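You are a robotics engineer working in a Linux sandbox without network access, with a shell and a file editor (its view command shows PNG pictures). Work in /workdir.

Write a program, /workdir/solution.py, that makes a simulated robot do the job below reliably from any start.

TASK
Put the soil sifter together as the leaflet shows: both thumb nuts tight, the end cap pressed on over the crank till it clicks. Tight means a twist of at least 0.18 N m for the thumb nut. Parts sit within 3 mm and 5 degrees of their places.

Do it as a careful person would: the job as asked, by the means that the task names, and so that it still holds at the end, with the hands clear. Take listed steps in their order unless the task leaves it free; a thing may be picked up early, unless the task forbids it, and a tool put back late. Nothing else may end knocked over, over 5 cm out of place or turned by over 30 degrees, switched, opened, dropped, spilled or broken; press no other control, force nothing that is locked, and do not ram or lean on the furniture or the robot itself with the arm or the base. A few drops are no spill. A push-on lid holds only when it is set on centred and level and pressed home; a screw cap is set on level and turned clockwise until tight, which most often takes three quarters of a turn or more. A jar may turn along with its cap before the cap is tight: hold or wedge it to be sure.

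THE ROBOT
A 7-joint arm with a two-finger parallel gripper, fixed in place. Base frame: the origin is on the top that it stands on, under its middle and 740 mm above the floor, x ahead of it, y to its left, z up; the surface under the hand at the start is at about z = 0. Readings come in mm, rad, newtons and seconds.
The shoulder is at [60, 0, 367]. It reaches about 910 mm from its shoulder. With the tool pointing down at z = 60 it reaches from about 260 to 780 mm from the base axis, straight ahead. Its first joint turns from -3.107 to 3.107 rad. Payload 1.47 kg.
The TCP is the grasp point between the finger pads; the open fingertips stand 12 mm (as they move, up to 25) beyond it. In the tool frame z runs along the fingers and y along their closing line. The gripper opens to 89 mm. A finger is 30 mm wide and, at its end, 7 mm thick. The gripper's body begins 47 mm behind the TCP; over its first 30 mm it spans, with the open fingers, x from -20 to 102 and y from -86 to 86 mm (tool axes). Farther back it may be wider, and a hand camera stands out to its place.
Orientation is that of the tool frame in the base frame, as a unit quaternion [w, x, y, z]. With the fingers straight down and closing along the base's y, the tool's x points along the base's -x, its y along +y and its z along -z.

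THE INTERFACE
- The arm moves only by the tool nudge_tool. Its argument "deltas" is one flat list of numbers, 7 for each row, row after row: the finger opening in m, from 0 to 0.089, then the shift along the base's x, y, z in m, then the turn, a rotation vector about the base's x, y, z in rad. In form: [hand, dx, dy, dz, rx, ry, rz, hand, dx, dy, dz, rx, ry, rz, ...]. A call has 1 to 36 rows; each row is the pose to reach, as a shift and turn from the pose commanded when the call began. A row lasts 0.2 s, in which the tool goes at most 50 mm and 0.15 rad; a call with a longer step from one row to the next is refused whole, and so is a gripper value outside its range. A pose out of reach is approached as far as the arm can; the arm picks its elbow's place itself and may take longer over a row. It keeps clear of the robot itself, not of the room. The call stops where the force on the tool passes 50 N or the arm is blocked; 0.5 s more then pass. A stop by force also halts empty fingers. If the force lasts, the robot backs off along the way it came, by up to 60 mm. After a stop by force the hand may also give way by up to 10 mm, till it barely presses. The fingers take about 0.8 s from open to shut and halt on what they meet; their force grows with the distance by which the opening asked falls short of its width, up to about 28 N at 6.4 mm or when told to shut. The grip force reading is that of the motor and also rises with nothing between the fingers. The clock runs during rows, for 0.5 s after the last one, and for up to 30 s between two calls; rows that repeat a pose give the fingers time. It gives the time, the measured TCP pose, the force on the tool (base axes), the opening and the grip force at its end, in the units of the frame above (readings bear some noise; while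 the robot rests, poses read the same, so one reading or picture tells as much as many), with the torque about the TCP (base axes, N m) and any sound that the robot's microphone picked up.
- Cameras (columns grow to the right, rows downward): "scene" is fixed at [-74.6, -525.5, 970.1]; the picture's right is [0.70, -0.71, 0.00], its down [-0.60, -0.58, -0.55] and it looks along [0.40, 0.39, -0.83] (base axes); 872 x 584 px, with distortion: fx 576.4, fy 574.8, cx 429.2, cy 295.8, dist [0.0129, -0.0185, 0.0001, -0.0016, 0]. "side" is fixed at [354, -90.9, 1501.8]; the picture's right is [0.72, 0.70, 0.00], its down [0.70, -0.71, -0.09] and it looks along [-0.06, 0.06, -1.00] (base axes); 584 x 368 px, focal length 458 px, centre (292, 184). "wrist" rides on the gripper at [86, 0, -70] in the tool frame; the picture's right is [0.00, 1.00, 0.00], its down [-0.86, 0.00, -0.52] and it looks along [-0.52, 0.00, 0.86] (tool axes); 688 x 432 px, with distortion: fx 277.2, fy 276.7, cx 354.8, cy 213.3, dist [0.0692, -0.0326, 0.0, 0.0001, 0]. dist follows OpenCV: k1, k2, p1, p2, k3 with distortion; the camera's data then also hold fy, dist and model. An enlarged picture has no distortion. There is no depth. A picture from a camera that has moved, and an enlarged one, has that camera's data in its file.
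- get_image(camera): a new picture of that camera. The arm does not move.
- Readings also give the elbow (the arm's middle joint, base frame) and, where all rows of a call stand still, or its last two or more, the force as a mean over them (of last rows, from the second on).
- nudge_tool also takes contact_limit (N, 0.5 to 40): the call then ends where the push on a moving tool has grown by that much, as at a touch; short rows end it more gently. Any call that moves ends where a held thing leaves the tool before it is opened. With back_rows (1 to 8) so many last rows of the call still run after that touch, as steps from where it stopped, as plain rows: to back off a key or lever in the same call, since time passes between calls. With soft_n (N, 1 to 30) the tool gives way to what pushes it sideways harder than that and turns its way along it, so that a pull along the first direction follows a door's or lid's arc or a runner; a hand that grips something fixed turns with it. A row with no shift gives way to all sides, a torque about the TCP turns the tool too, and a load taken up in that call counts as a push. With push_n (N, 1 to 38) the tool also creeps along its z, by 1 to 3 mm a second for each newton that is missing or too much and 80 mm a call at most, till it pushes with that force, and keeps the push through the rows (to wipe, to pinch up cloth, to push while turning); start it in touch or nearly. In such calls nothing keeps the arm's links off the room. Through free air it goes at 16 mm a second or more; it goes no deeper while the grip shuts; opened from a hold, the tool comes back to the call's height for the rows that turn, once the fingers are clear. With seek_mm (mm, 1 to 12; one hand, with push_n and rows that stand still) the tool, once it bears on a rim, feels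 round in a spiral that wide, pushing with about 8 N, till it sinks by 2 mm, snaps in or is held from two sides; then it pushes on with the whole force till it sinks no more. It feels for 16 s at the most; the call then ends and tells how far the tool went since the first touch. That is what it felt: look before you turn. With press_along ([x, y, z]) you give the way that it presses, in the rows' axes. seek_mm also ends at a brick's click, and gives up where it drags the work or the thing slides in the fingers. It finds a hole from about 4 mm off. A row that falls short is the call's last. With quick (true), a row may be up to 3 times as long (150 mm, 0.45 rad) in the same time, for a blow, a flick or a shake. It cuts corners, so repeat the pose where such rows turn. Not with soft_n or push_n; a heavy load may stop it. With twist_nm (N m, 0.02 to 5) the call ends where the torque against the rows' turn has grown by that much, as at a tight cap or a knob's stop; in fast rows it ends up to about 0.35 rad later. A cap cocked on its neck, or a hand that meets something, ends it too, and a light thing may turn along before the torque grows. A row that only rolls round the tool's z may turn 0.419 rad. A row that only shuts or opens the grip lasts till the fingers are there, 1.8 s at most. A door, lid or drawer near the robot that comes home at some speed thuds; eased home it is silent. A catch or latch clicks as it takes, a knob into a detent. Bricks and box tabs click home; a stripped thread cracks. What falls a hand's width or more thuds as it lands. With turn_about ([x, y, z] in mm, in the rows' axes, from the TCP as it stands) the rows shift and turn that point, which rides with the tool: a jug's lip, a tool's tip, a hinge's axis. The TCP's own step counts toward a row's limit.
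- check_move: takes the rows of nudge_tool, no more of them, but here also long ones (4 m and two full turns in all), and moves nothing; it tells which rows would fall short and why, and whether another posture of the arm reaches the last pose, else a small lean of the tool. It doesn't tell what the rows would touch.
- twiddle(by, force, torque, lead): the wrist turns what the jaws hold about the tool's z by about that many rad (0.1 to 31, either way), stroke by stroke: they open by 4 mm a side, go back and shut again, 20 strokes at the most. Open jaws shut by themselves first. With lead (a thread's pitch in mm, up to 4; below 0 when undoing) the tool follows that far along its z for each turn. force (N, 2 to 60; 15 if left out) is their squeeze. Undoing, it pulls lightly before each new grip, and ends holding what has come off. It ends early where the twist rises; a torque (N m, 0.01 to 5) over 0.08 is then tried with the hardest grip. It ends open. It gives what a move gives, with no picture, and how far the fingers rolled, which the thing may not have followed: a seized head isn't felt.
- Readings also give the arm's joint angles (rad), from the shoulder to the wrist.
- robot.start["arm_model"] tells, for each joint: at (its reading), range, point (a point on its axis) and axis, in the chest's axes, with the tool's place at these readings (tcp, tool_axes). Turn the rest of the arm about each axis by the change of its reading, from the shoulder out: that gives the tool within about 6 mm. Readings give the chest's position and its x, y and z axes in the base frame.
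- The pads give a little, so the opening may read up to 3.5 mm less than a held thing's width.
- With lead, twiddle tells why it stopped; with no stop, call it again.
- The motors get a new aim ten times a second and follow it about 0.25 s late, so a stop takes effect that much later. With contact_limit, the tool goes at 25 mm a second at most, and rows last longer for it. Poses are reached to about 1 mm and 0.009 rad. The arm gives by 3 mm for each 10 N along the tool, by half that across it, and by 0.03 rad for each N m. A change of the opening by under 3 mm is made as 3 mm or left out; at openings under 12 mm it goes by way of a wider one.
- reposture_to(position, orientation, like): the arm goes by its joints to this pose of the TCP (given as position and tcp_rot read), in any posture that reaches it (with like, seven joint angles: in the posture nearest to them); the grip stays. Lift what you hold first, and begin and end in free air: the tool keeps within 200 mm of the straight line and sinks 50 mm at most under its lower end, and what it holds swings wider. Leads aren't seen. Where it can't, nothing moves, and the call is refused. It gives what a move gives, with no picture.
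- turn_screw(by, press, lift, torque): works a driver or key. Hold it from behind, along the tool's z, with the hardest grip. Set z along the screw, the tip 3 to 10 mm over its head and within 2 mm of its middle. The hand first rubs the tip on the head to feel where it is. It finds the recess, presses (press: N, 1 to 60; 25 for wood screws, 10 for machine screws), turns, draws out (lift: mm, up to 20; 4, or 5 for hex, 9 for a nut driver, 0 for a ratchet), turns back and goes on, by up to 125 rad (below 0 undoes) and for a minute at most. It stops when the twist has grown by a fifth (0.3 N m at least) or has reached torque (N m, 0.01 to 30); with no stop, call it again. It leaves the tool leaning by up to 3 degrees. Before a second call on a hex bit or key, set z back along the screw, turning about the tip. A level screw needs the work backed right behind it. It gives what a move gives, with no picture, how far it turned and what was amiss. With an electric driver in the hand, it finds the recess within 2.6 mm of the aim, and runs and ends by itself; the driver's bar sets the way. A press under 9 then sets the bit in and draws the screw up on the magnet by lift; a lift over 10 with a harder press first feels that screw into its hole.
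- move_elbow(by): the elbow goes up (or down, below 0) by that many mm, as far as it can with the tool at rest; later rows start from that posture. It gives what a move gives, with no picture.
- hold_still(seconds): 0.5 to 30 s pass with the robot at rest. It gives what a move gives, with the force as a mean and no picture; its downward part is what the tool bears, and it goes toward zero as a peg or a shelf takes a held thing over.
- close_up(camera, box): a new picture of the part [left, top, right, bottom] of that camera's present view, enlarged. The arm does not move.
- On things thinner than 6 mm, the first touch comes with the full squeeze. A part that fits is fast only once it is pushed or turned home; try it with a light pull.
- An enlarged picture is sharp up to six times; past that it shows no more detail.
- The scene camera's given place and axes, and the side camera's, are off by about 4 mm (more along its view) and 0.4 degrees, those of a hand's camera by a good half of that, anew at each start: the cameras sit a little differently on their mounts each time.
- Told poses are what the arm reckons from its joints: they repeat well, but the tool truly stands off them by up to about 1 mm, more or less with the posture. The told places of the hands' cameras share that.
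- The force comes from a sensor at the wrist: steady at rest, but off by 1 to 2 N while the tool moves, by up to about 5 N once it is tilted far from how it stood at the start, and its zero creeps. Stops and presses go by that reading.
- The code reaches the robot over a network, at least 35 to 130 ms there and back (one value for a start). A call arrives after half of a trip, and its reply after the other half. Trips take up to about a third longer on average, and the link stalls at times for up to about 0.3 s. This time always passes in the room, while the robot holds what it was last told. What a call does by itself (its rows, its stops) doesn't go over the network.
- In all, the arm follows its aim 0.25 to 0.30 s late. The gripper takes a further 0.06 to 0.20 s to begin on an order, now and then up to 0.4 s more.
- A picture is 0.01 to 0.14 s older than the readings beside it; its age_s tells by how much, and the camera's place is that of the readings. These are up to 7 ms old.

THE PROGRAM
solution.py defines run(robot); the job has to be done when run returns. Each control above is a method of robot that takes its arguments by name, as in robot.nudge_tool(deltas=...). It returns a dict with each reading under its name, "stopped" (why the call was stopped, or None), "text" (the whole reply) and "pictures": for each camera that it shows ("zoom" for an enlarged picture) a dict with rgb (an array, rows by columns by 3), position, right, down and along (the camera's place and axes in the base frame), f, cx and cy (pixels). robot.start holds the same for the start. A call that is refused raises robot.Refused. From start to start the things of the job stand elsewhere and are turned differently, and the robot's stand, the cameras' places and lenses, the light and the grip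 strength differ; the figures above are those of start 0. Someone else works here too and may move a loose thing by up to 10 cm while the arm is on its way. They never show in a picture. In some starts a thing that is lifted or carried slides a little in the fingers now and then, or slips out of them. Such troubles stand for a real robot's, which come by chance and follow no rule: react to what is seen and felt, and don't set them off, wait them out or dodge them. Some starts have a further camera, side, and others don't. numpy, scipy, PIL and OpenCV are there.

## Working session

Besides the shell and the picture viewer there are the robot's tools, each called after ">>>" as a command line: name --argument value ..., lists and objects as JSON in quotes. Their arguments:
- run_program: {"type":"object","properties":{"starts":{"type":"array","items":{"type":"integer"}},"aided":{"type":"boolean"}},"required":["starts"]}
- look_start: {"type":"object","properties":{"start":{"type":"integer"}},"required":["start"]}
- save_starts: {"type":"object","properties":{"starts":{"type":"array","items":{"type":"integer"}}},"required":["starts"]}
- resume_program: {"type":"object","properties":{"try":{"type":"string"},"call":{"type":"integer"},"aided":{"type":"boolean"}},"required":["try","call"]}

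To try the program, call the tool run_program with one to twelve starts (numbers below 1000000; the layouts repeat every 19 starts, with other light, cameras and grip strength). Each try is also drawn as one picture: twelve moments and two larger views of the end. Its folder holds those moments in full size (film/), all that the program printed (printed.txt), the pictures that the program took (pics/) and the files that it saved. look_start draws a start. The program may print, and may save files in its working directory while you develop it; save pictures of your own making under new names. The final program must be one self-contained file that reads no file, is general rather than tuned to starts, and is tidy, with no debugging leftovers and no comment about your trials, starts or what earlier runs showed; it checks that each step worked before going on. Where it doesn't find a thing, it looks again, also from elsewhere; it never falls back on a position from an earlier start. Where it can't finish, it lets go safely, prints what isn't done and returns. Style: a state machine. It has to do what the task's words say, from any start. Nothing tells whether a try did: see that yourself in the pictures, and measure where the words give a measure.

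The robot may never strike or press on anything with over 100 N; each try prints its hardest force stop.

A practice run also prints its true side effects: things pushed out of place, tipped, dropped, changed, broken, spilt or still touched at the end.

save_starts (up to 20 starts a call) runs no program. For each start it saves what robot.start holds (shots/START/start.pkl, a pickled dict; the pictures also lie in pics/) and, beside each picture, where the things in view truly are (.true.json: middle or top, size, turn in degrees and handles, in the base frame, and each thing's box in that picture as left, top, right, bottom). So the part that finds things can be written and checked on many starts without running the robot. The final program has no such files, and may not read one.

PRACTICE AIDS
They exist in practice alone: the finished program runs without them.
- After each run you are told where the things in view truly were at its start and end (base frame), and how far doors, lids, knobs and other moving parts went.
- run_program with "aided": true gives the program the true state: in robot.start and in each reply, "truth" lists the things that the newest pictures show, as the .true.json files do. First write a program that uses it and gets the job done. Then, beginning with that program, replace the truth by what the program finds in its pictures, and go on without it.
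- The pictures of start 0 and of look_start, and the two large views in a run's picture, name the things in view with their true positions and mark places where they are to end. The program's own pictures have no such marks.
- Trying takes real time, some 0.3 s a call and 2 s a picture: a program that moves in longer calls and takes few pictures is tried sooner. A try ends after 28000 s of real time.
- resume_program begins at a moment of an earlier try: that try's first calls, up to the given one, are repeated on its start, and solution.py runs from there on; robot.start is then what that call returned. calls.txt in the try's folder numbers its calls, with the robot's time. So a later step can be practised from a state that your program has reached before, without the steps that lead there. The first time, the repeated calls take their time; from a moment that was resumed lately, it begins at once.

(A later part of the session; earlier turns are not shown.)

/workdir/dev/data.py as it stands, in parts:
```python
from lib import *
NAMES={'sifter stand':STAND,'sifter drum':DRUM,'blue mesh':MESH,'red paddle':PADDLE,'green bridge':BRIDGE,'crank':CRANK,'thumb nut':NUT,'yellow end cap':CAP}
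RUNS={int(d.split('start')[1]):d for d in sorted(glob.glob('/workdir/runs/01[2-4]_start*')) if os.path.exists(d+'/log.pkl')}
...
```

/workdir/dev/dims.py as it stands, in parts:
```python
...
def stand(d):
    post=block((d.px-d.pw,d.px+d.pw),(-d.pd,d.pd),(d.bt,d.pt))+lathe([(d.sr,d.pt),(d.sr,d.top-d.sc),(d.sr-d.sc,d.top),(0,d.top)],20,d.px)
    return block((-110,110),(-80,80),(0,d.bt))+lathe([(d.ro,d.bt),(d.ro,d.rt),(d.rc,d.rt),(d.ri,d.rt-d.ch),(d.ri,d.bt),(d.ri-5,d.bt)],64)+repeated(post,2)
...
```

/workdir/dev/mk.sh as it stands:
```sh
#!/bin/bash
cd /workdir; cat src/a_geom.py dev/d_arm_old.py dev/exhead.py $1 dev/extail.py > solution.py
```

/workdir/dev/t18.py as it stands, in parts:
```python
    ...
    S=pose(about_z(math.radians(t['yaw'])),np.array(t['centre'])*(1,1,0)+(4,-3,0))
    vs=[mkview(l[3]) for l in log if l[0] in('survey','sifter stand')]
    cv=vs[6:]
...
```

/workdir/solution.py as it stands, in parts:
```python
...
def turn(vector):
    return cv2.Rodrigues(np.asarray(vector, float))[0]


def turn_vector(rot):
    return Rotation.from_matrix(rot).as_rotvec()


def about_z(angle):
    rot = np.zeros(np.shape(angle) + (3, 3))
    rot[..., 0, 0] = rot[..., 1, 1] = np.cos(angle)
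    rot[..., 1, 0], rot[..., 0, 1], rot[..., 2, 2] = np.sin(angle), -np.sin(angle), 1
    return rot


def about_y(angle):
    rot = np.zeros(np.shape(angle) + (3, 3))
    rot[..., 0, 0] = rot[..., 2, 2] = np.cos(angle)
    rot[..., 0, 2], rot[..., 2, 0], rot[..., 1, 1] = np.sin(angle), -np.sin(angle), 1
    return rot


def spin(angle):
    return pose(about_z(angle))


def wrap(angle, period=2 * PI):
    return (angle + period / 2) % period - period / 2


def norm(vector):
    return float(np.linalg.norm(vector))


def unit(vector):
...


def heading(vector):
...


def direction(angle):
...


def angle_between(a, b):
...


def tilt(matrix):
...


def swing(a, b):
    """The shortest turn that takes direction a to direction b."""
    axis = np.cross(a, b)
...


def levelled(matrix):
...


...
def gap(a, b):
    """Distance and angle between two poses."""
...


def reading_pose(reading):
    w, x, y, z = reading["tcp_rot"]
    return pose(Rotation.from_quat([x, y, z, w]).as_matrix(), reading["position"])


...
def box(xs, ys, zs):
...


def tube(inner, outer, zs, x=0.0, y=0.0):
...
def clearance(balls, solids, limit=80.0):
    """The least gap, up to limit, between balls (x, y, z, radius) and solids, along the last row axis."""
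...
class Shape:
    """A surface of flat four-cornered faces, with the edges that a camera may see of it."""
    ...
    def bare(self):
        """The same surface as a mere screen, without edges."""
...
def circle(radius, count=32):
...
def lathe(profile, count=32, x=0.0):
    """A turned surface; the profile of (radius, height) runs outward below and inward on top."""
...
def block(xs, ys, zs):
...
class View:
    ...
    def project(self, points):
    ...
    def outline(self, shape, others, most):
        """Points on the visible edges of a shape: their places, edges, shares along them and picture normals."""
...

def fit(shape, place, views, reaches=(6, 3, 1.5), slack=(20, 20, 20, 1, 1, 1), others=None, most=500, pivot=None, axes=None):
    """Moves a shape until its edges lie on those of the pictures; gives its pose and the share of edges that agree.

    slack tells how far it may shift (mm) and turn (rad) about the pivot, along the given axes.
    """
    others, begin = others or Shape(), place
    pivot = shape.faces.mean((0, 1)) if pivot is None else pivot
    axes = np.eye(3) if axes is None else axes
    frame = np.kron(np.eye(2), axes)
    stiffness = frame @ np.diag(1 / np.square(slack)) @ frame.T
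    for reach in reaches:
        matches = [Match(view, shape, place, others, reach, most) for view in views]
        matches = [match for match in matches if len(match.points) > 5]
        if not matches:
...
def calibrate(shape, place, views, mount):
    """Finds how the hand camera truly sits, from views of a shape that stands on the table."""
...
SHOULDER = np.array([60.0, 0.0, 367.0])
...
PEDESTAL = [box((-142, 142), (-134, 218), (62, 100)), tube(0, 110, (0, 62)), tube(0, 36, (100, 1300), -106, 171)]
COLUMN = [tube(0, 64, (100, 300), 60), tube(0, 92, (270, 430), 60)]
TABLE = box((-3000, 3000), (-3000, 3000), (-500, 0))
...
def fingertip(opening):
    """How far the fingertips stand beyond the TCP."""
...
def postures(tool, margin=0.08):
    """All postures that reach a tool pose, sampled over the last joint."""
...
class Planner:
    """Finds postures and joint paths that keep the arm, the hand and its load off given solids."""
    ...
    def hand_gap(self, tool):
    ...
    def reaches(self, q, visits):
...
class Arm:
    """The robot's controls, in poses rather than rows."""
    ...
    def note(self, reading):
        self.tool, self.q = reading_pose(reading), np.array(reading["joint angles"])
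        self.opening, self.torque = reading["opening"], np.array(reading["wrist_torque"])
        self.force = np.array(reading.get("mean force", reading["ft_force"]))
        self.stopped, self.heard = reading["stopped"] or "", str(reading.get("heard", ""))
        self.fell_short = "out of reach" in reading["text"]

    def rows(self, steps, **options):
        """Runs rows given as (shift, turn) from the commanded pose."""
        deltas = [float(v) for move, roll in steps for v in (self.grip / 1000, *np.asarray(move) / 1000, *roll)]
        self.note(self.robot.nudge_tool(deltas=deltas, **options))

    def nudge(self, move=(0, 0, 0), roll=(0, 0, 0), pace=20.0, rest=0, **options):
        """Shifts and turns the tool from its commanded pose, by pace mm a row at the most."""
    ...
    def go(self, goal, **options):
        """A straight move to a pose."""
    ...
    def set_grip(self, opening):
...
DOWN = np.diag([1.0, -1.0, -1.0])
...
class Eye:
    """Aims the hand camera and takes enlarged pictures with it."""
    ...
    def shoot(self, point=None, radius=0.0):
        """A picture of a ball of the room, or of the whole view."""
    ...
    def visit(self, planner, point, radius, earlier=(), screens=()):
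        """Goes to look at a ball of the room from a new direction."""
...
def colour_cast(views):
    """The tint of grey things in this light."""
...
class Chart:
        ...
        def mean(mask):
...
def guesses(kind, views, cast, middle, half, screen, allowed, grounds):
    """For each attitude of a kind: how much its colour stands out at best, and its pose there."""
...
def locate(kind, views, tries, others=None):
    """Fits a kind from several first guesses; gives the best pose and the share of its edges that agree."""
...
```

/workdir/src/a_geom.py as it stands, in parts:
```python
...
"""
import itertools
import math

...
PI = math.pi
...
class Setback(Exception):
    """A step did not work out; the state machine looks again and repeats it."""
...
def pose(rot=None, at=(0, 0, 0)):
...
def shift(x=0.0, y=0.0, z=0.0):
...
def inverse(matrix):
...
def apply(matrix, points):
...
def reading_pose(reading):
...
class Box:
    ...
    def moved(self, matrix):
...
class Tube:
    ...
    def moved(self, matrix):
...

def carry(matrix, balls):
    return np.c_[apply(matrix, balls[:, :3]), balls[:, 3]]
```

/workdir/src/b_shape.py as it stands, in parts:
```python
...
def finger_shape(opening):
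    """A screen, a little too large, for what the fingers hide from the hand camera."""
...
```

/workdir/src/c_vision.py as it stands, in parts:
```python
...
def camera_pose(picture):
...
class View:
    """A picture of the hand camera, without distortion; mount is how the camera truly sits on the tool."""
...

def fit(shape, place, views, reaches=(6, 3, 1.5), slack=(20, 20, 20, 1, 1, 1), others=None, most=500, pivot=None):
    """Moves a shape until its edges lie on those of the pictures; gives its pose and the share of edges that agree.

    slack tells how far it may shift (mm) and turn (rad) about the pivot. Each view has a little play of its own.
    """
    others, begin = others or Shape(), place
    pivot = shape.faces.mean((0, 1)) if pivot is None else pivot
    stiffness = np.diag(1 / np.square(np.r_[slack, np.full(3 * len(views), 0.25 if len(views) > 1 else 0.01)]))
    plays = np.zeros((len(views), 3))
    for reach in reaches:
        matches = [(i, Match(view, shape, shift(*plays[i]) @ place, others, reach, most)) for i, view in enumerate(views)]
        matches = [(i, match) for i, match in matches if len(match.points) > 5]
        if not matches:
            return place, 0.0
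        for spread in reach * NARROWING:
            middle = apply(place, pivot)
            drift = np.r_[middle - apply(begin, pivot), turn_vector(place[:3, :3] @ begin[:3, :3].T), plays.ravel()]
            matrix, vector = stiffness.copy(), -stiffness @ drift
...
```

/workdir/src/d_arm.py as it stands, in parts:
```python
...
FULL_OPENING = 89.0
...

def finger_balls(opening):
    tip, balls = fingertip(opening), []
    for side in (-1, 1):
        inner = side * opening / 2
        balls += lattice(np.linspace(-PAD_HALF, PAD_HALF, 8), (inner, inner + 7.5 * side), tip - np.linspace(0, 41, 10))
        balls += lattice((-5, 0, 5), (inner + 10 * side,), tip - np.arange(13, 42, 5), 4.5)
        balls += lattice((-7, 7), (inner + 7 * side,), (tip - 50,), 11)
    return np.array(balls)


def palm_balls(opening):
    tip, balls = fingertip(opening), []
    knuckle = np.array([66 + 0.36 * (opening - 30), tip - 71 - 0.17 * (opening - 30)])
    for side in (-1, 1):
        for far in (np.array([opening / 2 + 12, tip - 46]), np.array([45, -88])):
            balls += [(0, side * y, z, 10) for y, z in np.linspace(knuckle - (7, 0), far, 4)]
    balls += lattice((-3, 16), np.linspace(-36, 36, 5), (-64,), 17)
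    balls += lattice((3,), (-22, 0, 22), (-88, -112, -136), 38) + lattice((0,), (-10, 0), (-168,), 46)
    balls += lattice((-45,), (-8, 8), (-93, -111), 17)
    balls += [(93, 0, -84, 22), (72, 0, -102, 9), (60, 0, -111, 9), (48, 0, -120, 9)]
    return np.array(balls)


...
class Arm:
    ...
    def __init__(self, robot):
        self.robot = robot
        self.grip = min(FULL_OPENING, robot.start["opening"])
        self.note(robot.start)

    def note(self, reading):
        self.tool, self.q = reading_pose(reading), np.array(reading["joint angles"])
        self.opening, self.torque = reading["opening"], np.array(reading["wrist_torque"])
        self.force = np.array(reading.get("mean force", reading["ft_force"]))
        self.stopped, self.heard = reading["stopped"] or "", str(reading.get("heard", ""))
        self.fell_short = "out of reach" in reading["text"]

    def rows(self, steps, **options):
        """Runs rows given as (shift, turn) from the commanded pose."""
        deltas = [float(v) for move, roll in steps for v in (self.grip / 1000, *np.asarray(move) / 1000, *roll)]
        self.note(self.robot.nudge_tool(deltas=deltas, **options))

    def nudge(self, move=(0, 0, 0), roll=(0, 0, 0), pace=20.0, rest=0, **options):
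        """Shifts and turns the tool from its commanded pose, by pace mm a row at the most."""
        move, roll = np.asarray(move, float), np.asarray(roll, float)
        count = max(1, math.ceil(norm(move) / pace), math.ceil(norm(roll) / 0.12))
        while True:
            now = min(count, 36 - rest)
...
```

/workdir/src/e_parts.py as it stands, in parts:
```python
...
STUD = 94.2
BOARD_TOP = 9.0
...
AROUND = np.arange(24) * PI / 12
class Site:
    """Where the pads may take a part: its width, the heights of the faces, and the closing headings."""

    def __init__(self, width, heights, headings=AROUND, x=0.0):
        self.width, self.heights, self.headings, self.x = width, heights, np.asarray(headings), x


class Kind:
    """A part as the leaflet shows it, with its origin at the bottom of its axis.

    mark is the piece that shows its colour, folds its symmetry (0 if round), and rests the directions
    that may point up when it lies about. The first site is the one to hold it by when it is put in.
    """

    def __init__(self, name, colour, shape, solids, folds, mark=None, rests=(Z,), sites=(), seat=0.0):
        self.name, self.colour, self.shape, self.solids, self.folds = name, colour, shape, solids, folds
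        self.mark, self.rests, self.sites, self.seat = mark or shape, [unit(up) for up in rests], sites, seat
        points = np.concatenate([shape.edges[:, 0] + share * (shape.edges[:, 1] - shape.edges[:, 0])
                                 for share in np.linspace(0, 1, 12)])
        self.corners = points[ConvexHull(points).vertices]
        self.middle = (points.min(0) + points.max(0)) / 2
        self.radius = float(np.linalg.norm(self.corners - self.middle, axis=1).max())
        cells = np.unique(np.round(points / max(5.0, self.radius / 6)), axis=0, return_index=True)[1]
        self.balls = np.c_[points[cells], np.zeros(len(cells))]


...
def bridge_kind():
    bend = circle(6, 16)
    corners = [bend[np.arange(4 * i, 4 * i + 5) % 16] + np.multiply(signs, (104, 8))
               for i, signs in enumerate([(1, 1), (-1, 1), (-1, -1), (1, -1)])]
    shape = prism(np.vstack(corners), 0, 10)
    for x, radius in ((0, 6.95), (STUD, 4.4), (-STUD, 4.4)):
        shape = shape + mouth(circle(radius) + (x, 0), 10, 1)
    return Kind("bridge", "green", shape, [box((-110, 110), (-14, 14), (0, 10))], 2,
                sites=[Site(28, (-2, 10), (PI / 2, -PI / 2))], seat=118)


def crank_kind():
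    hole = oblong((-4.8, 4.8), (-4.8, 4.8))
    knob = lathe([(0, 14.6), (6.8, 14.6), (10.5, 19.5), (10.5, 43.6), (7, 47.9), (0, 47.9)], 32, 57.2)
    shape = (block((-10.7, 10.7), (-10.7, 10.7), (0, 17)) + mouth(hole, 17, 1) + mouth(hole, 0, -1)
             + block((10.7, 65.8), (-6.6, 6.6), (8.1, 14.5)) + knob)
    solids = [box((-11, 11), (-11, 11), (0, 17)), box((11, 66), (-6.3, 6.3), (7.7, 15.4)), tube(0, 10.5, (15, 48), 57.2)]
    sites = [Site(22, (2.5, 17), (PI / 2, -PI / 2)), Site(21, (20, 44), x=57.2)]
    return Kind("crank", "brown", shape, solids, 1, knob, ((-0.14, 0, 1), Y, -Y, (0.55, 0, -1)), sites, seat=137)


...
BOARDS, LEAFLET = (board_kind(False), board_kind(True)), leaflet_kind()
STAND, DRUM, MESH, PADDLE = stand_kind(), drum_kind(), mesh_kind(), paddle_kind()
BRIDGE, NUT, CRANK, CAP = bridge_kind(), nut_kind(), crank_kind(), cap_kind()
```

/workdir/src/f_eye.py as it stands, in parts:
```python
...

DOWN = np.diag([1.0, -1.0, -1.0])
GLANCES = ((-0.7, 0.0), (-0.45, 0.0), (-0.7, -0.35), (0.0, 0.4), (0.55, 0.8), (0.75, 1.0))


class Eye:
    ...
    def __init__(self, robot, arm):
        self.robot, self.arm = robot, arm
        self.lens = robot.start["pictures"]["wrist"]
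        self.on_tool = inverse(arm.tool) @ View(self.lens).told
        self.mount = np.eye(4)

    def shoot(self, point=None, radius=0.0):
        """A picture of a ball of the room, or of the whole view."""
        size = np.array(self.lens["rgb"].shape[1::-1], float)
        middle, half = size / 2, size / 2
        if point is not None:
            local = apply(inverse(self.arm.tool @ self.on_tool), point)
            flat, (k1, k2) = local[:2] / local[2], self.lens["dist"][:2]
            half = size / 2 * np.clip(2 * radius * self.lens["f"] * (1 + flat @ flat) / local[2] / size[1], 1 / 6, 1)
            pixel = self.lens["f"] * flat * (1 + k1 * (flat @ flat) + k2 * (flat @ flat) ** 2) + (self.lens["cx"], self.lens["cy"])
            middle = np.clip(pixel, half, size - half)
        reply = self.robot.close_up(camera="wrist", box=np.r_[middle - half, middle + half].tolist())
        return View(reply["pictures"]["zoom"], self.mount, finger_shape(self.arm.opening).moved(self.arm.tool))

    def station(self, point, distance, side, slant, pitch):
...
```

```bash
cd /workdir; python - <<'E'
def sub(path, a, b):
    s=open(path).read(); assert s.count(a)==1,(path,a,s.count(a)); open(path,'w').write(s.replace(a,b))
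sub('src/a_geom.py','''def carry(matrix, balls):
    return np.c_[apply(matrix, balls[:, :3]), balls[:, 3]]
''','''def carry(matrix, balls):
    """Balls of a frame at one pose of it, or at many."""
    at = balls[:, :3] @ np.swapaxes(matrix[..., :3, :3], -1, -2) + matrix[..., None, :3, 3]
    return np.concatenate([at, np.broadcast_to(balls[:, 3:], at.shape[:-1] + (1,))], -1)
''')
sub('src/a_geom.py','import itertools\n','import functools\nimport itertools\n')
sub('src/c_vision.py','''others=None, most=500, pivot=None):
    """Moves a shape until its edges lie on those of the pictures; gives its pose and the share of edges that agree.

    slack tells how far it may shift (mm) and turn (rad) about the pivot. Each view has a little play of its own.
    """''','''others=None, most=500, pivot=None, axes=None):
    """Moves a shape until its edges lie on those of the pictures; gives its pose and the share of edges that agree.

    slack tells how far it may shift (mm) and turn (rad) about the pivot, in the base's axes or the given ones.
    Each view has a little play of its own.
    """''')
sub('src/c_vision.py','''    plays = np.zeros((len(views), 3))
''','''    if axes is not None:
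        both = np.kron(np.eye(2), axes)
        stiffness[:6, :6] = both @ stiffness[:6, :6] @ both.T
    plays = np.zeros((len(views), 3))
''')
sub('src/d_arm.py','def finger_balls(opening):','@functools.lru_cache(64)\ndef finger_balls(opening):')
sub('src/d_arm.py','def palm_balls(opening):','@functools.lru_cache(64)\ndef palm_balls(opening):')
sub('src/d_arm.py','''        self.grip = min(FULL_OPENING, robot.start["opening"])
        self.note(robot.start)
''','''        self.grip = min(FULL_OPENING, robot.start["opening"])
        self.offset = np.zeros(3)
        self.note(robot.start)
''')
sub('src/d_arm.py','''        self.tool, self.q = reading_pose(reading), np.array(reading["joint angles"])
''','''        self.tool, self.q = shift(*self.offset) @ reading_pose(reading), np.array(reading["joint angles"])
''')
sub('src/d_arm.py','''        self.fell_short = "out of reach" in reading["text"]
''','''        self.fell_short = "out of reach" in reading["text"]
        if "left the tool" in self.stopped:
            raise Setback("the part slipped from the fingers")

    def agree(self, tool):
        """Takes over the place of the tool that a picture tells, which differs a little from the reading."""
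        self.offset = self.offset + tool[:3, 3] - self.tool[:3, 3]
        self.tool = pose(self.tool[:3, :3], tool[:3, 3])

    def rest(self, seconds=0.5):
        self.note(self.robot.hold_still(seconds=seconds))
''')
sub('src/f_eye.py','''        self.on_tool = inverse(arm.tool) @ View(self.lens).told
        self.mount = np.eye(4)
''','''        self.on_tool = self.mount = pose(arm.tool[:3, :3].T @ camera_pose(self.lens)[:3, :3], CAMERA_ON_TOOL)
''')
sub('src/f_eye.py','''DOWN = np.diag([1.0, -1.0, -1.0])
''','''DOWN = np.diag([1.0, -1.0, -1.0])
CAMERA_ON_TOOL = (86.0, 0.0, -69.5)
''')
sub('src/f_eye.py','''        size = np.array(self.lens["rgb"].shape[1::-1], float)
''','''        self.arm.rest()
        size = np.array(self.lens["rgb"].shape[1::-1], float)
''')
sub('src/f_eye.py','''        reply = self.robot.close_up(camera="wrist", box=np.r_[middle - half, middle + half].tolist())
        return View(reply["pictures"]["zoom"], self.mount, finger_shape(self.arm.opening).moved(self.arm.tool))
''','''        picture = self.robot.close_up(camera="wrist", box=np.r_[middle - half, middle + half].tolist())["pictures"]["zoom"]
        tool = camera_pose(picture) @ inverse(self.on_tool)
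        self.arm.agree(tool)
        return View(picture, tool, self.mount, self.arm.opening)
''')
# sites: headings now tell the camera's side
sub('src/e_parts.py','''"""Where the pads may take a part: its width, the heights of the faces, and the closing headings."""''',
 '''"""Where the pads may take a part: its width, the heights of the faces, and the headings of the tool's x."""''')
sub('src/e_parts.py','Site(28, (-2, 10), (PI / 2, -PI / 2))','Site(28, (-2, 10), (0, PI))')
sub('src/e_parts.py','Site(22, (2.5, 17), (PI / 2, -PI / 2))','Site(22, (2.5, 17), (PI, 0))')
E
grep -n "seat" src/e_parts.py
```

```text
25:    def __init__(self, name, colour, shape, solids, folds, mark=None, rests=(Z,), sites=(), seat=0.0):
27:        self.mark, self.rests, self.sites, self.seat = mark or shape, [unit(up) for up in rests], sites, seat
54:    return Kind("drum", "steel", shape, solids, 3, lathe([(76.5, 52), (71.5, 52)], 64), sites=[Site(12, (17, 44))], seat=58)
61:    return Kind("mesh", "blue", shape, solids, 0, sites=[Site(24, (7, 20))], seat=71)
74:    return Kind("paddle", "red", shape, solids, 2, mark, (Z, direction(1.967)), sites, seat=78)
85:                sites=[Site(28, (-2, 10), (0, PI))], seat=118)
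95:    return Kind("crank", "brown", shape, solids, 1, knob, ((-0.14, 0, 1), Y, -Y, (0.55, 0, -1)), sites, seat=137)
107:    return Kind("thumb nut", "black", shape, solids, 12, None, rests, [Site(29, (3, 16))], seat=128)
113:    return Kind("end cap", "yellow", shape, [tube(0, 10, (0, 16))], 0, None, rests, [Site(20, (3, 13))], seat=155)
```

```bash
cd /workdir; python - <<'E'
import re
s=open('src/e_parts.py').read()
s=s.replace('''    mark is the piece that shows its colour, folds its symmetry (0 if round), and rests the directions
    that may point up when it lies about. The first site is the one to hold it by when it is put in.
''','''    mark is the piece that shows its colour, folds its symmetry (0 if round), rests the directions that
    may point up when it lies about, and wobble the lean from which it rights itself when let go. The
    first site is the one to hold it by when it is put in.
''')
s=s.replace("sites=(), seat=0.0):","sites=(), wobble=0.0):").replace("sites, seat\n","sites, wobble\n")
s=s.replace(", seat=58)",")").replace(", seat=71)",")").replace(", seat=78)",")").replace(", seat=118)",")").replace("seat=137","0.16").replace("seat=128","0.36").replace("seat=155","0.36")
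open('src/e_parts.py','w').write(s)
E
cat > src/h_bench.py <<'E'


# ---------------------------------------------------------------- what is known of the table

ROBOT_SCREEN = (block((-142, 142), (-134, 218), (0, 100)) + lathe([(0, 100), (70, 100), (70, 300), (0, 300)], 12, 60)).bare()
KEEP_OUT = [box((206, 600), (-3000, 3000), (0, 2000)), box((-2000, 600), (-1000, -630), (0, 2000)), tube(0, 135, (0, 600), 108, 555)]
LOW_AIR = box((-3000, 3000), (-3000, 3000), (0, 25))
GOOD_FIT = 0.58


class Part:
    """One part of the sifter, with its seat and some heights of its origin in the stand's frame.

    It is aimed at its mate from the height hover, led over to its own seat at the height threaded,
    and stops by itself at the height rest. play is the step in which it feels for its way in.
    """

    def __init__(self, kind, seat, hover, mate=None, threaded=None, rest=None, play=1.0):
        self.kind, self.seat, self.hover, self.mate = kind, seat, hover, mate
        self.threaded, self.rest, self.play = threaded, rest or seat[2, 3], play
        self.place = self.sits = self.near = None
        self.doubt, self.done, self.setbacks, self.failed = 0.0, False, 0, []

    def somewhere(self, near, doubt):
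        """Notes that the part lies loose within some distance of a point."""
        self.place, self.sits, self.done, self.near, self.doubt = None, None, False, near, doubt


def parts_list():
    """The leaflet's steps. The drum goes a little toward the knob, against the lean that the crank gives the paddle."""
    drum = Part(DRUM, shift(0, 0.8, 58) @ spin(PI), 152)
    paddle = Part(PADDLE, shift(0, 0, 78), 152, drum)
    return [drum, Part(MESH, shift(0, 0, 71), 152, drum), paddle, Part(BRIDGE, shift(0, 0, 118), 182, paddle, 143, play=0.8),
            Part(NUT, shift(STUD, 0, 128), 158, rest=135), Part(NUT, shift(-STUD, 0, 128), 158, rest=135),
            Part(CRANK, shift(0, 0, 137) @ spin(PI / 2), 180, paddle, play=0.5),
            Part(CAP, shift(0, 0, 155), 184, paddle, 159.5, 156.3)]


class Bench:
    """Where the fixtures, the stand and the parts are thought to be."""

    def __init__(self):
        self.stand = self.leaflet = None
        self.boards, self.parts = [], parts_list()

    def placed(self, but=None):
        """The stand and the parts that were seen from near, as kinds and poses."""
        parts = [(part.kind, part.place if part.sits is None else self.stand @ part.sits) for part in self.parts if part is not but]
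        return [(STAND, self.stand)] + [entry for entry in parts if entry[1] is not None]

    def ground(self):
        return [TABLE] + [kind.solids[0].moved(place) for kind, place in self.boards]

    def walls(self):
        """The leaflet, and the room behind it and far to its sides, which the arm keeps out of."""
        return [solid.moved(self.leaflet) for solid in LEAFLET.solids + KEEP_OUT]

    def things(self, but=None):
        solids = self.walls() + [solid.moved(place) for kind, place in self.boards for solid in kind.solids[1:]]
        solids += [solid.moved(place) for kind, place in self.placed(but) for solid in kind.solids]
        for part in self.parts:
            if part is not but and part.place is None and part.sits is None and part.near is not None:
                solids.append(tube(0, part.kind.radius + 10, (0, 25 + part.kind.corners[:, 2].max()), *part.near[:2]))
        return solids

    def planner(self, opening, but=None, load=None):
        return Planner([TABLE, LOW_AIR] + self.things(but), opening, load)

    def screens(self, point, but=None):
        """The surfaces near a point that may hide something there."""
        near = [kind.shape.moved(place).bare() for kind, place in self.placed(but) if norm((place[:3, 3] - point)[:2]) < 120 + kind.radius]
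        return sum(near, ROBOT_SCREEN)

    def within(self, points):
        """Which points lie in the working area."""
        local = apply(inverse(self.leaflet), points)
        return (local[..., 0] < 200) & (local[..., 0] > -480) & (np.abs(local[..., 1]) < 625)


def range_from(points, point):
    return np.linalg.norm((points - point)[..., :2], axis=-1)


class Scout:
    """Finds the fixtures and the parts with the hand camera."""

    def __init__(self, arm, eye, bench):
        self.arm, self.eye, self.bench = arm, eye, bench
        self.cast = None

    def sweep(self, planner):
        """Wide pictures from high up, all round the robot's front."""
        views, side = [], math.copysign(PI / 2, self.arm.q[6])
        for outward in np.linspace(-1.5, 1.5, 6):
            station = self.eye.station(SHOULDER * (1, 1, 0) + 360 * direction(outward), 510, outward - side, 0, 0.35)
            if self.arm.travel(planner, station):
                views.append(self.eye.shoot())
        if len(views) < 3:
            raise Setback("could not look round")
        return views

    def look(self, point, radius, count, but=None, earlier=()):
        """Pictures of a ball of the room from several directions."""
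        views, planner = list(earlier), self.bench.planner(self.arm.opening)
        for _ in range(count):
            views.append(self.eye.visit(planner, point, radius, views, self.bench.things(but)))
        return views

    def find_stand(self, views, middle, half):
        found = guesses(STAND, views, self.cast, middle, half, ROBOT_SCREEN, lambda points: range_from(points, middle) < half, (0,))
        place, score = locate(STAND, views, [place for _, place in found[:6]], ROBOT_SCREEN)
        if score < 0.5:
            raise Setback("the stand is not to be seen")
        return pose(about_z(heading(place[:3, 0])), place[:3, 3] * (1, 1, 0))

    def find_fixtures(self, views):
        """Finds the boards on either side of the stand, and the leaflet behind them."""
        bench, boards = self.bench, []
        middle, screen = bench.stand[:3, 3], ROBOT_SCREEN + STAND.shape.moved(bench.stand)

        def beside(points):
            apart = [range_from(points, board[:3, 3]) > 450 for board in boards]
            return np.all([range_from(points, middle) > 200, range_from(points, middle) < 440] + apart, 0)

        for _ in BOARDS:
            boards.append(guesses(BOARDS[0], views, self.cast, middle, 620, ROBOT_SCREEN, beside, (0,))[0][1])
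        boards.sort(key=lambda board: -heading(board[:3, 3] - SHOULDER))
        ahead = heading(boards[0][:3, 3] - boards[1][:3, 3]) - PI / 2
        boards = [board @ spin(PI / 2 * round(wrap(ahead - heading(board[:3, 0])) / (PI / 2))) for board in boards]
        bench.boards = [(kind, fit(kind.shape, board, views, (20, 10, 5, 3), (30, 30, 0.3, 0.002, 0.002, 0.3), screen)[0])
                        for kind, board in zip(BOARDS, boards)]
        between = pose(about_z(ahead), np.mean([place[:3, 3] for _, place in bench.boards], 0))
        tries = [between @ shift(x, y) @ spin(angle) for x in (175, 205) for y in (-25, 0, 25) for angle in (-0.03, 0.03)]
        fits = [fit(LEAFLET.shape, place, views, (24, 12, 6, 3), (40, 40, 0.3, 0.003, 0.003, 0.1), screen, 200) for place in tries]
        bench.leaflet, score = max(fits, key=lambda result: result[1])
        if score < 0.4:
            raise Setback("the leaflet is not to be seen")

    def survey(self):
        """Finds the stand and the fixtures, calibrates the camera on the stand, and notes where the parts seem to lie."""
        bench = self.bench
        views = self.sweep(Planner([box((-3000, 3000), (-3000, 3000), (0, 300))]) if bench.leaflet is None else bench.planner(FULL_OPENING))
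        self.cast = colour_cast(views)
        bench.stand = self.find_stand(views, 300 * X, 700)
        self.find_fixtures(views)
        for part in bench.parts:
            part.somewhere(self.spot(part, views, bench.stand[:3, 3], 700, []), 15)
        close = self.look(apply(bench.stand, STAND.middle), STAND.radius + 20, 3)
        bench.stand, self.eye.mount = calibrate(STAND.shape, self.find_stand(close, bench.stand[:3, 3], 260), close + views, self.eye.mount)
        self.find_fixtures(views)

    def allowed(self, part, middle, radius, shunned):
        """A test for the points at which a part may be: not where its twin is, nor where it was sought in vain."""
        twins = [other for other in self.bench.parts if other.kind is part.kind and other is not part and other.near is not None]
        barred = shunned + [other.near for other in twins]
        return lambda points: np.all([self.bench.within(points), range_from(points, middle) < radius]
                                     + [range_from(points, point) > 22 for point in barred], 0)

    def candidates(self, part, views, middle, radius, shunned):
        """First guesses at a part's pose within a radius of a point, the best first."""
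        bench, kind = self.bench, part.kind
        screen, grounds = ROBOT_SCREEN + LEAFLET.shape.moved(bench.leaflet).bare(), (0, BOARD_TOP, 21)
        if radius < 300 and range_from(middle, bench.stand[:3, 3]) < 110 + radius and part.setbacks and kind is not BRIDGE:
            grounds += (58, 75, 128)
        else:
            screen += STAND.shape.moved(bench.stand).bare()
        grounds = grounds if radius < 300 else (15 if kind is BRIDGE else 5,)
        allowed = self.allowed(part, middle, radius, shunned)
        return guesses(kind, views, self.cast, middle, radius + kind.radius / 2 + 35, screen, allowed, grounds)

    def spot(self, part, views, middle, radius, shunned):
        """The likeliest point for a part in some pictures, or None."""
        contrast, place = self.candidates(part, views, middle, radius, shunned)[0]
        return apply(place, part.kind.middle) if contrast > 0.1 else None

    def inspect(self, part, point):
        """Looks at a point from near, and notes the part's pose if it is there."""
        kind = part.kind
        part.somewhere(point, 15)
        radius = kind.radius + (35 if kind is CRANK else 22)
        views = self.look(point, radius, 2, part)
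        for last in (False, True):
            found = self.candidates(part, views, point, kind.radius / 2 + 25, [])
            if found[0][0] < 0.1:
                break
            tries = [place for contrast, place in found if contrast > found[0][0] / 2]
            place, score = locate(kind, views, tries, self.bench.screens(point, part))
            if score > (GOOD_FIT if last else GOOD_FIT + 0.07):
                part.place, part.near = place, apply(place, kind.middle)
                return True
            if not last:
                views = self.look(apply(found[0][1], kind.middle), radius, 1, part, views)
        part.somewhere(None, 0)
        return False

    def search(self, part):
        """Looks for a loose part: where it is thought to be, round about there, and then all over the table."""
        near, shunned = part.near, []
        if near is not None and part.doubt < 30 and self.inspect(part, near):
            return
        for wide in (True,) if near is None else (False, True):
            middle, radius = (self.bench.stand[:3, 3], 700) if wide else (near, 170)
            views = self.sweep(self.bench.planner(self.arm.opening)) if wide else self.look(near, 150, 2, part)
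            for _ in range(3 if wide else 2):
                point = self.spot(part, views, middle, radius, shunned)
                if point is None:
                    break
                if self.inspect(part, point):
                    return
                shunned.append(point)
        part.somewhere(apply(self.bench.stand, STAND.middle) if near is None else None, 150)
        raise Setback(f"the {part.kind.name} is not to be seen")

    def track_stand(self, view, hiding):
        """Fits the stand anew in a picture; false if it is not where it was."""
        bench = self.bench
        level = pose(about_z(heading(bench.stand[:3, 0])), bench.stand[:3, 3] * (1, 1, 0))
        others = sum((kind.shape.moved(place).bare() for kind, place in bench.placed()[1:]), hiding + ROBOT_SCREEN)
        place, score = fit(STAND.shape, level, [view], (6, 3, 1.5), (5, 5, 1, 0.002, 0.002, 0.05), others)
        if score > 0.5:
            bench.stand = place
        return score > 0.5

    def refind_stand(self):
        """Looks for the stand round about where it was, and keeps to the same end of it."""
        bench = self.bench
        place = self.find_stand(self.look(apply(bench.stand, STAND.middle), 220, 2), bench.stand[:3, 3], 300)
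        bench.stand = place if place[:3, 0] @ bench.stand[:3, 0] > 0 else place @ spin(PI)

    def track_sitting(self, part, views, hiding, free=0.3):
        """Fits a part that was put in anew; gives the share of its edges that agree."""
        bench = self.bench
        place = bench.stand @ part.sits
        slack = (2, 2, free, 0.02, 0.02, 0.1)
        place, score = fit(part.kind.shape, place, views, (4, 2, 1.2), slack, bench.screens(place[:3, 3], part) + hiding)
        if score > 0.4:
            part.sits = inverse(bench.stand) @ place
        return score
E
cat > src/i_grip.py <<'E'


# ---------------------------------------------------------------- planning the holds

BACK = 60.0
LIFT = 70.0
LET_GO = 14.0
STEEPEST = 1.1


class Grasp:
    """A hold on a part: the tool's pose in the part's frame, the part's width there, and the opening to come with."""

    def __init__(self, tool, width, opening, direct):
        self.tool, self.width, self.opening, self.direct = tool, width, opening, direct

    def load(self, kind):
        return carry(inverse(self.tool), kind.balls)


def padded_hand(opening):
    return np.vstack([finger_balls(opening), palm_balls(opening) + (0, 0, 0, 4)])


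def cheapest_first(entries, surcharge):
    """Yields items by their cost plus a surcharge, which is only worked out where it may matter."""
    found = []
    for cost, item in sorted(entries, key=lambda entry: entry[0]):
        while found and found[0][0] < cost + 0.6:
            yield found.pop(0)[1]
        cost += surcharge(item)
        if cost < math.inf:
            found = sorted(found + [(cost, item)], key=lambda entry: entry[0])
    yield from (item for _, item in found)


class Holds:
    """Plans how to take a part, where to set it down for a new hold, and how to hold it at its seat."""

    def __init__(self, bench, part):
        self.bench, self.part, self.kind = bench, part, part.kind
        self.ground, self.things = bench.ground(), bench.things(part) + PEDESTAL + COLUMN
        self.planner = Planner([TABLE] + bench.things(part))
        self.efforts = {}

    def seating(self, grasp):
        """The easiest of the part's like turns at its seat for a hold: its cost, and the turn."""
        part, options = self.part, [(math.inf, np.eye(4))]
        folds = self.kind.folds or 24
        for turned in (spin(2 * PI * i / folds) for i in range(folds)):
            tool = self.bench.stand @ part.seat @ turned @ grasp.tool
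            key = tuple(np.round(tool[:3, :2].ravel(), 2)) + tuple(np.round(tool[:3, 3]))
            if key not in self.efforts:
                sweep = [tool @ spin(angle) for angle in ((0, 0.3, 0.6, 0.9) if self.kind is NUT else (0,))]
                room = clearance(carry(np.array(sweep), padded_hand(grasp.width + LET_GO)), self.things).min()
                above = shift(z=part.hover + 35 - part.seat[2, 3]) @ tool
                self.efforts[key] = self.planner.effort(above, sweep) + max(0.0, 6 - room) / 4 if room > 0.5 else math.inf
            options.append((self.efforts[key], turned))
        return min(options, key=lambda option: option[0])

    def access(self, tools, width):
        """For holds on the part as it lies: what the nearness of other things costs, and the openings to come with."""
        tools = self.part.place @ tools
        own = [solid.moved(self.part.place) for solid in self.kind.solids]
        cost, opening = np.full(len(tools), np.inf), np.zeros(len(tools))
        floor = clearance(carry(tools, padded_hand(width)), self.ground, 5.0)
        live = np.nonzero(floor > 0.9)[0]
        if len(live):
            live = live[clearance(carry(tools[live], padded_hand(width + 3)), own + self.things, 5.0) > 0.7]
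        for toll, spare in ((0, 26), (0.4, 16), (1.2, 9)) if len(live) else ():
            way = tools[live, None] @ np.array([shift(z=-back) for back in (0, 15, 35, BACK)])
            balls = carry(way, padded_hand(width + spare))
            room = np.minimum(clearance(balls, self.things + own, 8.0), clearance(balls, self.ground, 8.0) + 3).min(1)
            price = np.where((room > 1.4) & (clearance(balls[:, 0], self.ground, 5.0) > 0.9), toll + (8 - room) / 5, np.inf)
            better = price < cost[live]
            cost[live[better]], opening[live[better]] = price[better], width + spare
        return cost + np.maximum(0, 2 - floor) / 2, opening

    def way_up(self, tool):
        """How far the part has to be drawn sideways before it can be lifted past what overhangs it; None if it can't be."""
        balls = carry(self.part.place, self.kind.balls)
        overhangs = PEDESTAL + COLUMN + self.bench.walls()
        lifts = np.array([shift(z=z) for z in np.linspace(6, LIFT, 8)])
        slides = [np.zeros(3)] + [length * direction(angle) for length in (12, 24, 36, 50) for angle in AROUND[::2]]
        for slide in slides:
            if clearance(carry(shift(*slide) @ lifts, balls), overhangs, 10.0).min() > 5:
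                if not slide.any() or clearance(carry(shift(*slide) @ tool, padded_hand(30)), self.things) > 3:
                    return slide
        return None

    def reach(self, grasp):
        """How awkward a hold is for the arm; those that went wrong before count as worse."""
        tool = self.part.place @ grasp.tool
        again = sum(gap(tool, other)[0] < 15 and gap(tool, other)[1] < 0.5 for other in self.part.failed)
        return self.planner.effort(tool @ shift(z=-BACK), [tool, shift(z=LIFT) @ tool]) + 3 * again

    def direct(self):
        """Yields the holds along the part's axis in which it can go straight to its seat."""
        site, entries = self.kind.sites[0], []
        for side in site.headings if tilt(self.part.place) < 0.8 else ():
            rises = np.array([0, 2, 3.6])
            tools = np.array([pose(about_z(side) @ DOWN, (0, 0, site.heights[0] + rise + fingertip(site.width))) for rise in rises])
            cost, opening = self.access(tools, site.width)
            best = (cost + rises / 2).argmin()
            if cost[best] < math.inf:
                blind = 2.5 * (self.kind is CRANK and side == 0)
                entries.append((cost[best] + blind, Grasp(tools[best], site.width, opening[best], True)))
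        return cheapest_first(entries, lambda grasp: self.reach(grasp) + self.seating(grasp)[0])

    def landing(self, tools, width):
        """For holds of one attitude: the cost of setting the part down, and which of its directions then points up."""
        kind, tool_up = self.kind, -tools[0, :3, 2]
        hand = carry(tools, np.vstack([padded_hand(width), padded_hand(width + LET_GO)]))
        goals = [(kind.rests[0], 0, kind.wobble), (tool_up, 14, 0)]
        if norm(tool_up[:2]) > 0.1:
            goals.append((unit(tool_up * (1, 1, 0)), 6, kind.wobble / 2))
        costs, ups = [], []
        for goal, toll, wobble in goals:
            apart = angle_between(goal, tool_up)
            for left in {0, min(apart, wobble / 2), min(apart, wobble)}:
                up = turn(left * unit(np.cross(goal, tool_up))) @ goal
                drop = np.maximum(0, (kind.corners @ up).min() - (hand[..., :3] @ up - hand[..., 3]).min(-1))
                costs.append(toll + 3 * left + 1.5 * (apart - left) ** 2 + drop / 3 + 20 * (drop > 8) + 20 * (apart - left > STEEPEST))
                ups.append(up)
        return np.min(costs, 0), np.array(ups)[np.argmin(costs, 0)]

    def slanted(self):
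        """Yields holds from any side in which the part can be set down in a better way or place."""
        entries = []
        spots = np.array([(x, 0, z) for x in range(-9, 10, 3) for z in (-6, -3, -1, 1, 3, 6, 10, 15)], float)
        for site in self.kind.sites:
            middle = np.array([site.x, 0, np.mean(site.heights)])
            line = (np.arange(*site.heights) + 0.5 - middle[2])[:, None] * Z
            for side, slant in itertools.product(site.headings, np.arange(-18, 18) * PI / 18):
                rot = about_z(side) @ about_y(slant) @ DOWN
                axes = self.part.place[:3, :3] @ rot
                lean = angle_between(axes[:, 2], -Z)
                if lean > STEEPEST or abs(axes[2, 1]) > 0.42 or not len(postures(pose(axes, apply(self.part.place, middle) - 20 * axes[:, 2]))):
                    continue
                on_pad = line @ rot - spots[:, None]
                cover = ((np.abs(on_pad[..., 0]) < 14) & (on_pad[..., 2] < -1) & (on_pad[..., 2] > -33)).sum(1)
                if cover.max() < 5:
                    continue
                tools = np.array([pose(rot, middle + rot @ (spot - fingertip(site.width) * Z)) for spot in spots[cover >= 5]])
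                cost = self.landing(tools, site.width)[0] + np.maximum(0, 14 - cover[cover >= 5]) / 3 + 1.5 * lean ** 2 + 3 * abs(axes[2, 1])
                entries.append((cost.min(), (tools, cost, site.width)))
        chosen = []
        for least, (tools, cost, width) in sorted(entries, key=lambda entry: entry[0]):
            if len(chosen) > 60 and least > sorted(price for price, _ in chosen)[30]:
                break
            price, opening = self.access(tools, width)
            best = (cost + price).argmin()
            if price[best] < math.inf:
                chosen.append((cost[best] + price[best], Grasp(tools[best], width, opening[best], False)))
        return cheapest_first(chosen, self.reach)

    def grasps(self):
        """Yields holds, with the slide that must come before the lift."""
        for plans in (self.direct, self.slanted):
            for grasp in itertools.islice(plans(), 3):
                slide = self.way_up(self.part.place @ grasp.tool)
                if slide is not None:
                    yield grasp, slide

    def touchdown(self, grasp, spot, side):
        """The tool pose at which the part or the fingers meet a board at a spot, with the tool's y at a heading."""
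        place = pose(swing(self.landing(grasp.tool[None], grasp.width)[1][0], Z)) @ shift(*-self.kind.middle)
        place = spin(side - heading((place @ grasp.tool)[:3, 1])) @ place
        low = min(apply(place, self.kind.corners)[:, 2].min(), apply(place @ grasp.tool, finger_balls(grasp.width)[:, :3])[:, 2].min())
        return shift(spot[0], spot[1], BOARD_TOP - low) @ place @ grasp.tool

    def touchdowns(self, grasp, tool):
        """Yields free spots on the boards and headings for the hand there, the handiest from a tool pose first."""
        edge = self.kind.radius + 25
        grid = [(x, y, BOARD_TOP) for x in range(-120, 121, 30) for y in range(-120, 121, 30) if abs(x) < 160 - edge and abs(y) < 150 - edge]
        spots = np.concatenate([apply(place, grid) for _, place in self.bench.boards])
        free = clearance(np.c_[spots + 10 * Z, np.full(len(spots), self.kind.radius)][:, None], self.things)
        cost = np.abs(range_from(spots, SHOULDER) - 430) / 120 + range_from(spots, tool[:3, 3]) / 500 + np.maximum(0, 60 - free) / 12
        entries = [(cost[i] + abs(wrap(side - heading(tool[:3, 1]))) / 4, (spots[i], side))
                   for i in np.argsort(cost)[:14] if free[i] > 8 for side in AROUND[::2]]

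        def effort(entry):
            down = self.touchdown(grasp, *entry)
            if clearance(carry(down, padded_hand(grasp.width + LET_GO)), self.things) < 10:
                return math.inf
            return self.planner.effort(shift(z=LIFT) @ down, [down, down @ shift(z=-BACK)])

        return cheapest_first(entries, effort)
E
cat > src/j_job.py <<'E'


# ---------------------------------------------------------------- the job

PECKS = ((0, 0), (1, 0), (-1, 0), (0, 1), (0, -1), (2, 0), (-2, 0), (1, 1), (-1, -1), (1, -1), (-1, 1), (3, 0), (-3, 0))
THREAD_PITCH = 1.25
TIGHT = 0.18
MOST_SETBACKS = 9


class Job:
    """The state machine: each state is a method that does its step, checks it, and gives the next state."""

    def __init__(self, robot):
        self.arm, self.bench = Arm(robot), Bench()
        self.eye = Eye(robot, self.arm)
        self.scout = Scout(self.arm, self.eye, self.bench)
        self.part = self.grasp = None
        self.surveys, self.trouble = 0, ""

    # ---- helpers

    def planner(self):
        load = None if self.grasp is None else self.grasp.load(self.part.kind)
        return self.bench.planner(round(self.arm.opening), None if load is None else self.part, load)

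    def held(self):
        """The pose of the part in the fingers."""
        return self.arm.tool @ inverse(self.grasp.tool)

    def freely(self, what):
        if self.arm.stopped:
            raise Setback(f"met something while {what}")

    def regard_load(self, view):
        """Measures in a picture how the part lies in the fingers; gives its surface, which hides what is behind it."""
        kind, tool = self.part.kind, view.tool
        pivot = self.grasp.tool[:3, 3] + self.grasp.tool[:3, 2] * (fingertip(self.grasp.width) - 8)

        def from_guess(place, reaches):
            return fit(kind.shape, place, [view], reaches, (1.5, 1, 1, 0.02, 0.05, 0.05), None, 400, pivot, tool[:3, :3])

        expected = tool @ inverse(self.grasp.tool)
        place, score = from_guess(expected, (3, 1.5, 1))
        if score < 0.75 or gap(place, expected)[0] > 1.5:
            hinge = tool @ shift(z=fingertip(self.grasp.width) - 8)
            slides = [shift(x, 0, z) @ pose(about_y(angle)) for x, z in ((0, 0), (0, 4), (0, 8), (0, -4), (4, 0), (-4, 0)) for angle in (0, 0.17, -0.17)]
            rough = [from_guess(hinge @ slide @ inverse(hinge) @ expected, (4, 2))[0] for slide in slides]
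            other, better = max((from_guess(guess, (2, 1)) for guess in rough), key=lambda result: result[1])
            if better > score + 0.03:
                place, score = other, better
        if score < 0.4:
            raise Setback(f"the {kind.name} is not to be seen in the fingers")
        self.grasp.tool = inverse(place) @ tool
        return kind.shape.moved(place).bare()

    def shoot_load(self, margin, below=0.0):
        kind = self.part.kind
        return self.eye.shoot(apply(self.held(), kind.middle) - below * Z, kind.radius + margin)

    def aim(self, turned, at_mate):
        """The pose at which the held part comes to rest, on the axis of its mate or at its own seat."""
        part = self.part
        place = shift(z=part.rest - part.seat[2, 3]) @ part.seat
        if at_mate and part.mate is not None:
            top = apply(part.mate.sits, (0, 0, part.mate.kind.corners[:, 2].max() - 5))
            twist = wrap(heading(part.mate.sits[:3, 0]) - heading(part.mate.seat[:3, 0]), PI) if part.kind is CRANK else 0
            place = pose(about_z(twist) @ place[:3, :3], (top[0], top[1], part.rest))
        return self.bench.stand @ place @ turned

    def feel_down(self, aim, beyond):
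        """Lowers the held part to a pose; where it is caught on a rim, it tries again a little to the sides."""
        arm = self.arm
        for count, (x, y) in enumerate(PECKS):
            sidestep = self.part.play * (x * arm.tool[:3, 0] + y * arm.tool[:3, 1]) * (1, 1, 0)
            depth = self.held()[2, 3] - aim[2, 3]
            goal = shift(*sidestep) @ shift(z=depth) @ aim @ self.grasp.tool
            for _ in range(2):
                if gap(goal, arm.tool)[0] > 0.15 or gap(goal, arm.tool)[1] > 0.004:
                    arm.go(goal, pace=3, rest=1)
            arm.nudge((0, 0, -depth - beyond), pace=2.5, contact_limit=3.5)
            if self.held()[2, 3] - aim[2, 3] > 2.2 and count % 4 == 0:
                self.regard_load(self.shoot_load(10))
            if self.held()[2, 3] - aim[2, 3] < 2.2:
                return
            arm.nudge((0, 0, 3), pace=3)
        raise Setback(f"the {self.part.kind.name} does not go in")

    def let_go(self, away):
        self.arm.set_grip(self.grasp.width + LET_GO)
        self.grasp = None
        self.arm.nudge(away * 0.3, pace=6)
        self.arm.nudge(away * 0.7)

    def withdraw(self):
        """Takes the hand out of a tight place, upward or along its fingers."""
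        arm, planner = self.arm, self.planner()
        if planner.hand_gap(arm.tool) < 25:
            ways = [LIFT * Z] if self.grasp else [-BACK * arm.tool[:3, 2], LIFT * Z]
            away = max(ways, key=lambda way: min(planner.hand_gap(shift(*share * way) @ arm.tool) for share in (0.3, 0.6, 1)))
            arm.nudge(away, pace=5, contact_limit=12)

    # ---- states

    def survey(self):
        self.surveys += 1
        self.arm.set_grip(FULL_OPENING)
        self.scout.survey()
        return self.take_stock

    def take_stock(self):
        """Looks at every part from near, and chooses the side of the stand that the crank's knob is to be on."""
        bench = self.bench
        for part in sorted((part for part in bench.parts if part.near is not None), key=lambda part: -heading(part.near - SHOULDER)):
            near = part.near
            if not self.scout.inspect(part, near):
                part.somewhere(near, 150)
        crank = next(part for part in bench.parts if part.kind is CRANK)
        grasp, costs = Grasp(pose(about_z(PI) @ DOWN, (0, 0, 27)), 22, 48, True), []
        for _ in range(2):
            bench.stand = bench.stand @ spin(PI)
            costs.append(Holds(bench, crank).seating(grasp)[0])
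        if costs[0] < costs[1]:
            bench.stand = bench.stand @ spin(PI)
        return self.choose

    def choose(self):
        self.part = next((part for part in self.bench.parts if not part.done), None)
        if self.part is None:
            return self.finish
        return self.find if self.part.place is None else self.pick

    def find(self):
        self.arm.set_grip(FULL_OPENING)
        self.scout.search(self.part)
        return self.pick

    def pick(self):
        arm, part, kind = self.arm, self.part, self.part.kind
        for grasp, slide in Holds(self.bench, part).grasps():
            tool = part.place @ grasp.tool
            arm.set_grip(grasp.opening)
            if arm.travel(self.bench.planner(grasp.opening), tool @ shift(z=-BACK), [tool, shift(z=LIFT) @ tool]):
                break
        else:
            part.somewhere(part.near, 15)
            raise Setback(f"found no way to take the {kind.name}")
        expected, near = part.place, part.near
        part.somewhere(near, 100)
        view = self.eye.shoot(near, kind.radius + 15)
        place, score = fit(kind.shape, expected, [view], (5, 2.5, 1.2), (4, 4, 0.4, 0.01, 0.01, 0.1), self.bench.screens(near, part))
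        if score < 0.5:
            raise Setback(f"the {kind.name} is not where it was")
        tool = place @ grasp.tool
        part.failed.append(tool)
        arm.go(tool @ shift(z=8 - BACK))
        arm.go(tool @ shift(z=-6), contact_limit=4)
        self.freely(f"reaching for the {kind.name}")
        arm.go(tool, pace=1.5, contact_limit=3.5)
        if gap(arm.tool, tool)[0] > 3:
            raise Setback(f"met something beside the {kind.name}")
        arm.set_grip(0)
        if not -4.5 < arm.opening - grasp.width < 2:
            raise Setback(f"the fingers missed the {kind.name}")
        grasp.tool, self.grasp = inverse(place) @ arm.tool, grasp
        if slide.any():
            arm.nudge(slide, pace=4, contact_limit=10)
        arm.nudge((0, 0, 30), pace=5, contact_limit=12)
        self.freely(f"lifting the {kind.name}")
        arm.nudge((0, 0, LIFT - 30), pace=12)
        if arm.opening < grasp.width - 5:
            raise Setback(f"the {kind.name} stayed behind")
        part.failed.pop()
        return self.insert if grasp.direct else self.set_down

    def set_down(self):
        """Puts the held part on a free spot, as nearly upright as the hold allows."""
        arm, part, holds = self.arm, self.part, Holds(self.bench, self.part)
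        self.regard_load(self.shoot_load(10))
        for spot, side in itertools.islice(holds.touchdowns(self.grasp, arm.tool), 4):
            tool = holds.touchdown(self.grasp, spot, side)
            if arm.travel(self.planner(), shift(z=LIFT) @ tool, [tool, tool @ shift(z=-BACK)]):
                break
        else:
            raise Setback(f"found no place for the {part.kind.name}")
        self.regard_load(self.shoot_load(10))
        tool = holds.touchdown(self.grasp, spot, side)
        arm.go(shift(z=LIFT - 10) @ tool)
        arm.go(shift(z=7) @ tool, contact_limit=5)
        self.freely(f"lowering the {part.kind.name}")
        arm.go(shift(z=-5) @ tool, pace=1.2, contact_limit=3)
        arm.nudge((0, 0, 0.6))
        part.somewhere(apply(self.held(), part.kind.middle), 15)
        self.let_go(-BACK * arm.tool[:3, 2])
        return self.find

    def insert(self):
        """Carries the part over its seat, aims it by sight and lowers it by touch."""
        arm, bench, scout, part = self.arm, self.bench, self.scout, self.part
        cost, turned = Holds(bench, part).seating(self.grasp)
        if cost == math.inf:
            return self.set_down

        def over(height):
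            return shift(z=height - part.rest) @ self.aim(turned, True) @ self.grasp.tool

        visits = [over(part.rest)] + ([over(part.rest) @ spin(0.9)] if part.kind is NUT else [])
        if not arm.travel(self.planner(), over(part.hover + 35), visits):
            raise Setback(f"found no way to carry the {part.kind.name}")
        view = self.eye.shoot(apply(bench.stand, STAND.middle), STAND.radius)
        hiding = self.regard_load(view)
        if not scout.track_stand(view, hiding):
            scout.refind_stand()
            raise Setback("the stand is not where it was")
        if part.mate is not None:
            scout.track_sitting(part.mate, [view], hiding)
        arm.go(over(part.hover), contact_limit=6)
        self.freely(f"lowering the {part.kind.name}")
        view = self.shoot_load(18, 10)
        hiding = self.regard_load(view)
        scout.track_stand(view, hiding)
        if part.mate is not None:
            scout.track_sitting(part.mate, [view], hiding)
        if part.threaded:
            self.feel_down(shift(z=part.threaded - part.rest) @ self.aim(turned, True), 0)
        self.feel_down(self.aim(turned, not part.threaded), 3)
        return {NUT: self.tighten, CAP: self.press}.get(part.kind, self.release)

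    def twist(self, zero):
        """The twist that the fingers put on the nut, as the mean of some readings."""
        readings = []
        for _ in range(4):
            self.arm.rest()
            readings.append(self.arm.torque[2] - zero)
        return float(np.mean(readings))

    def tighten(self):
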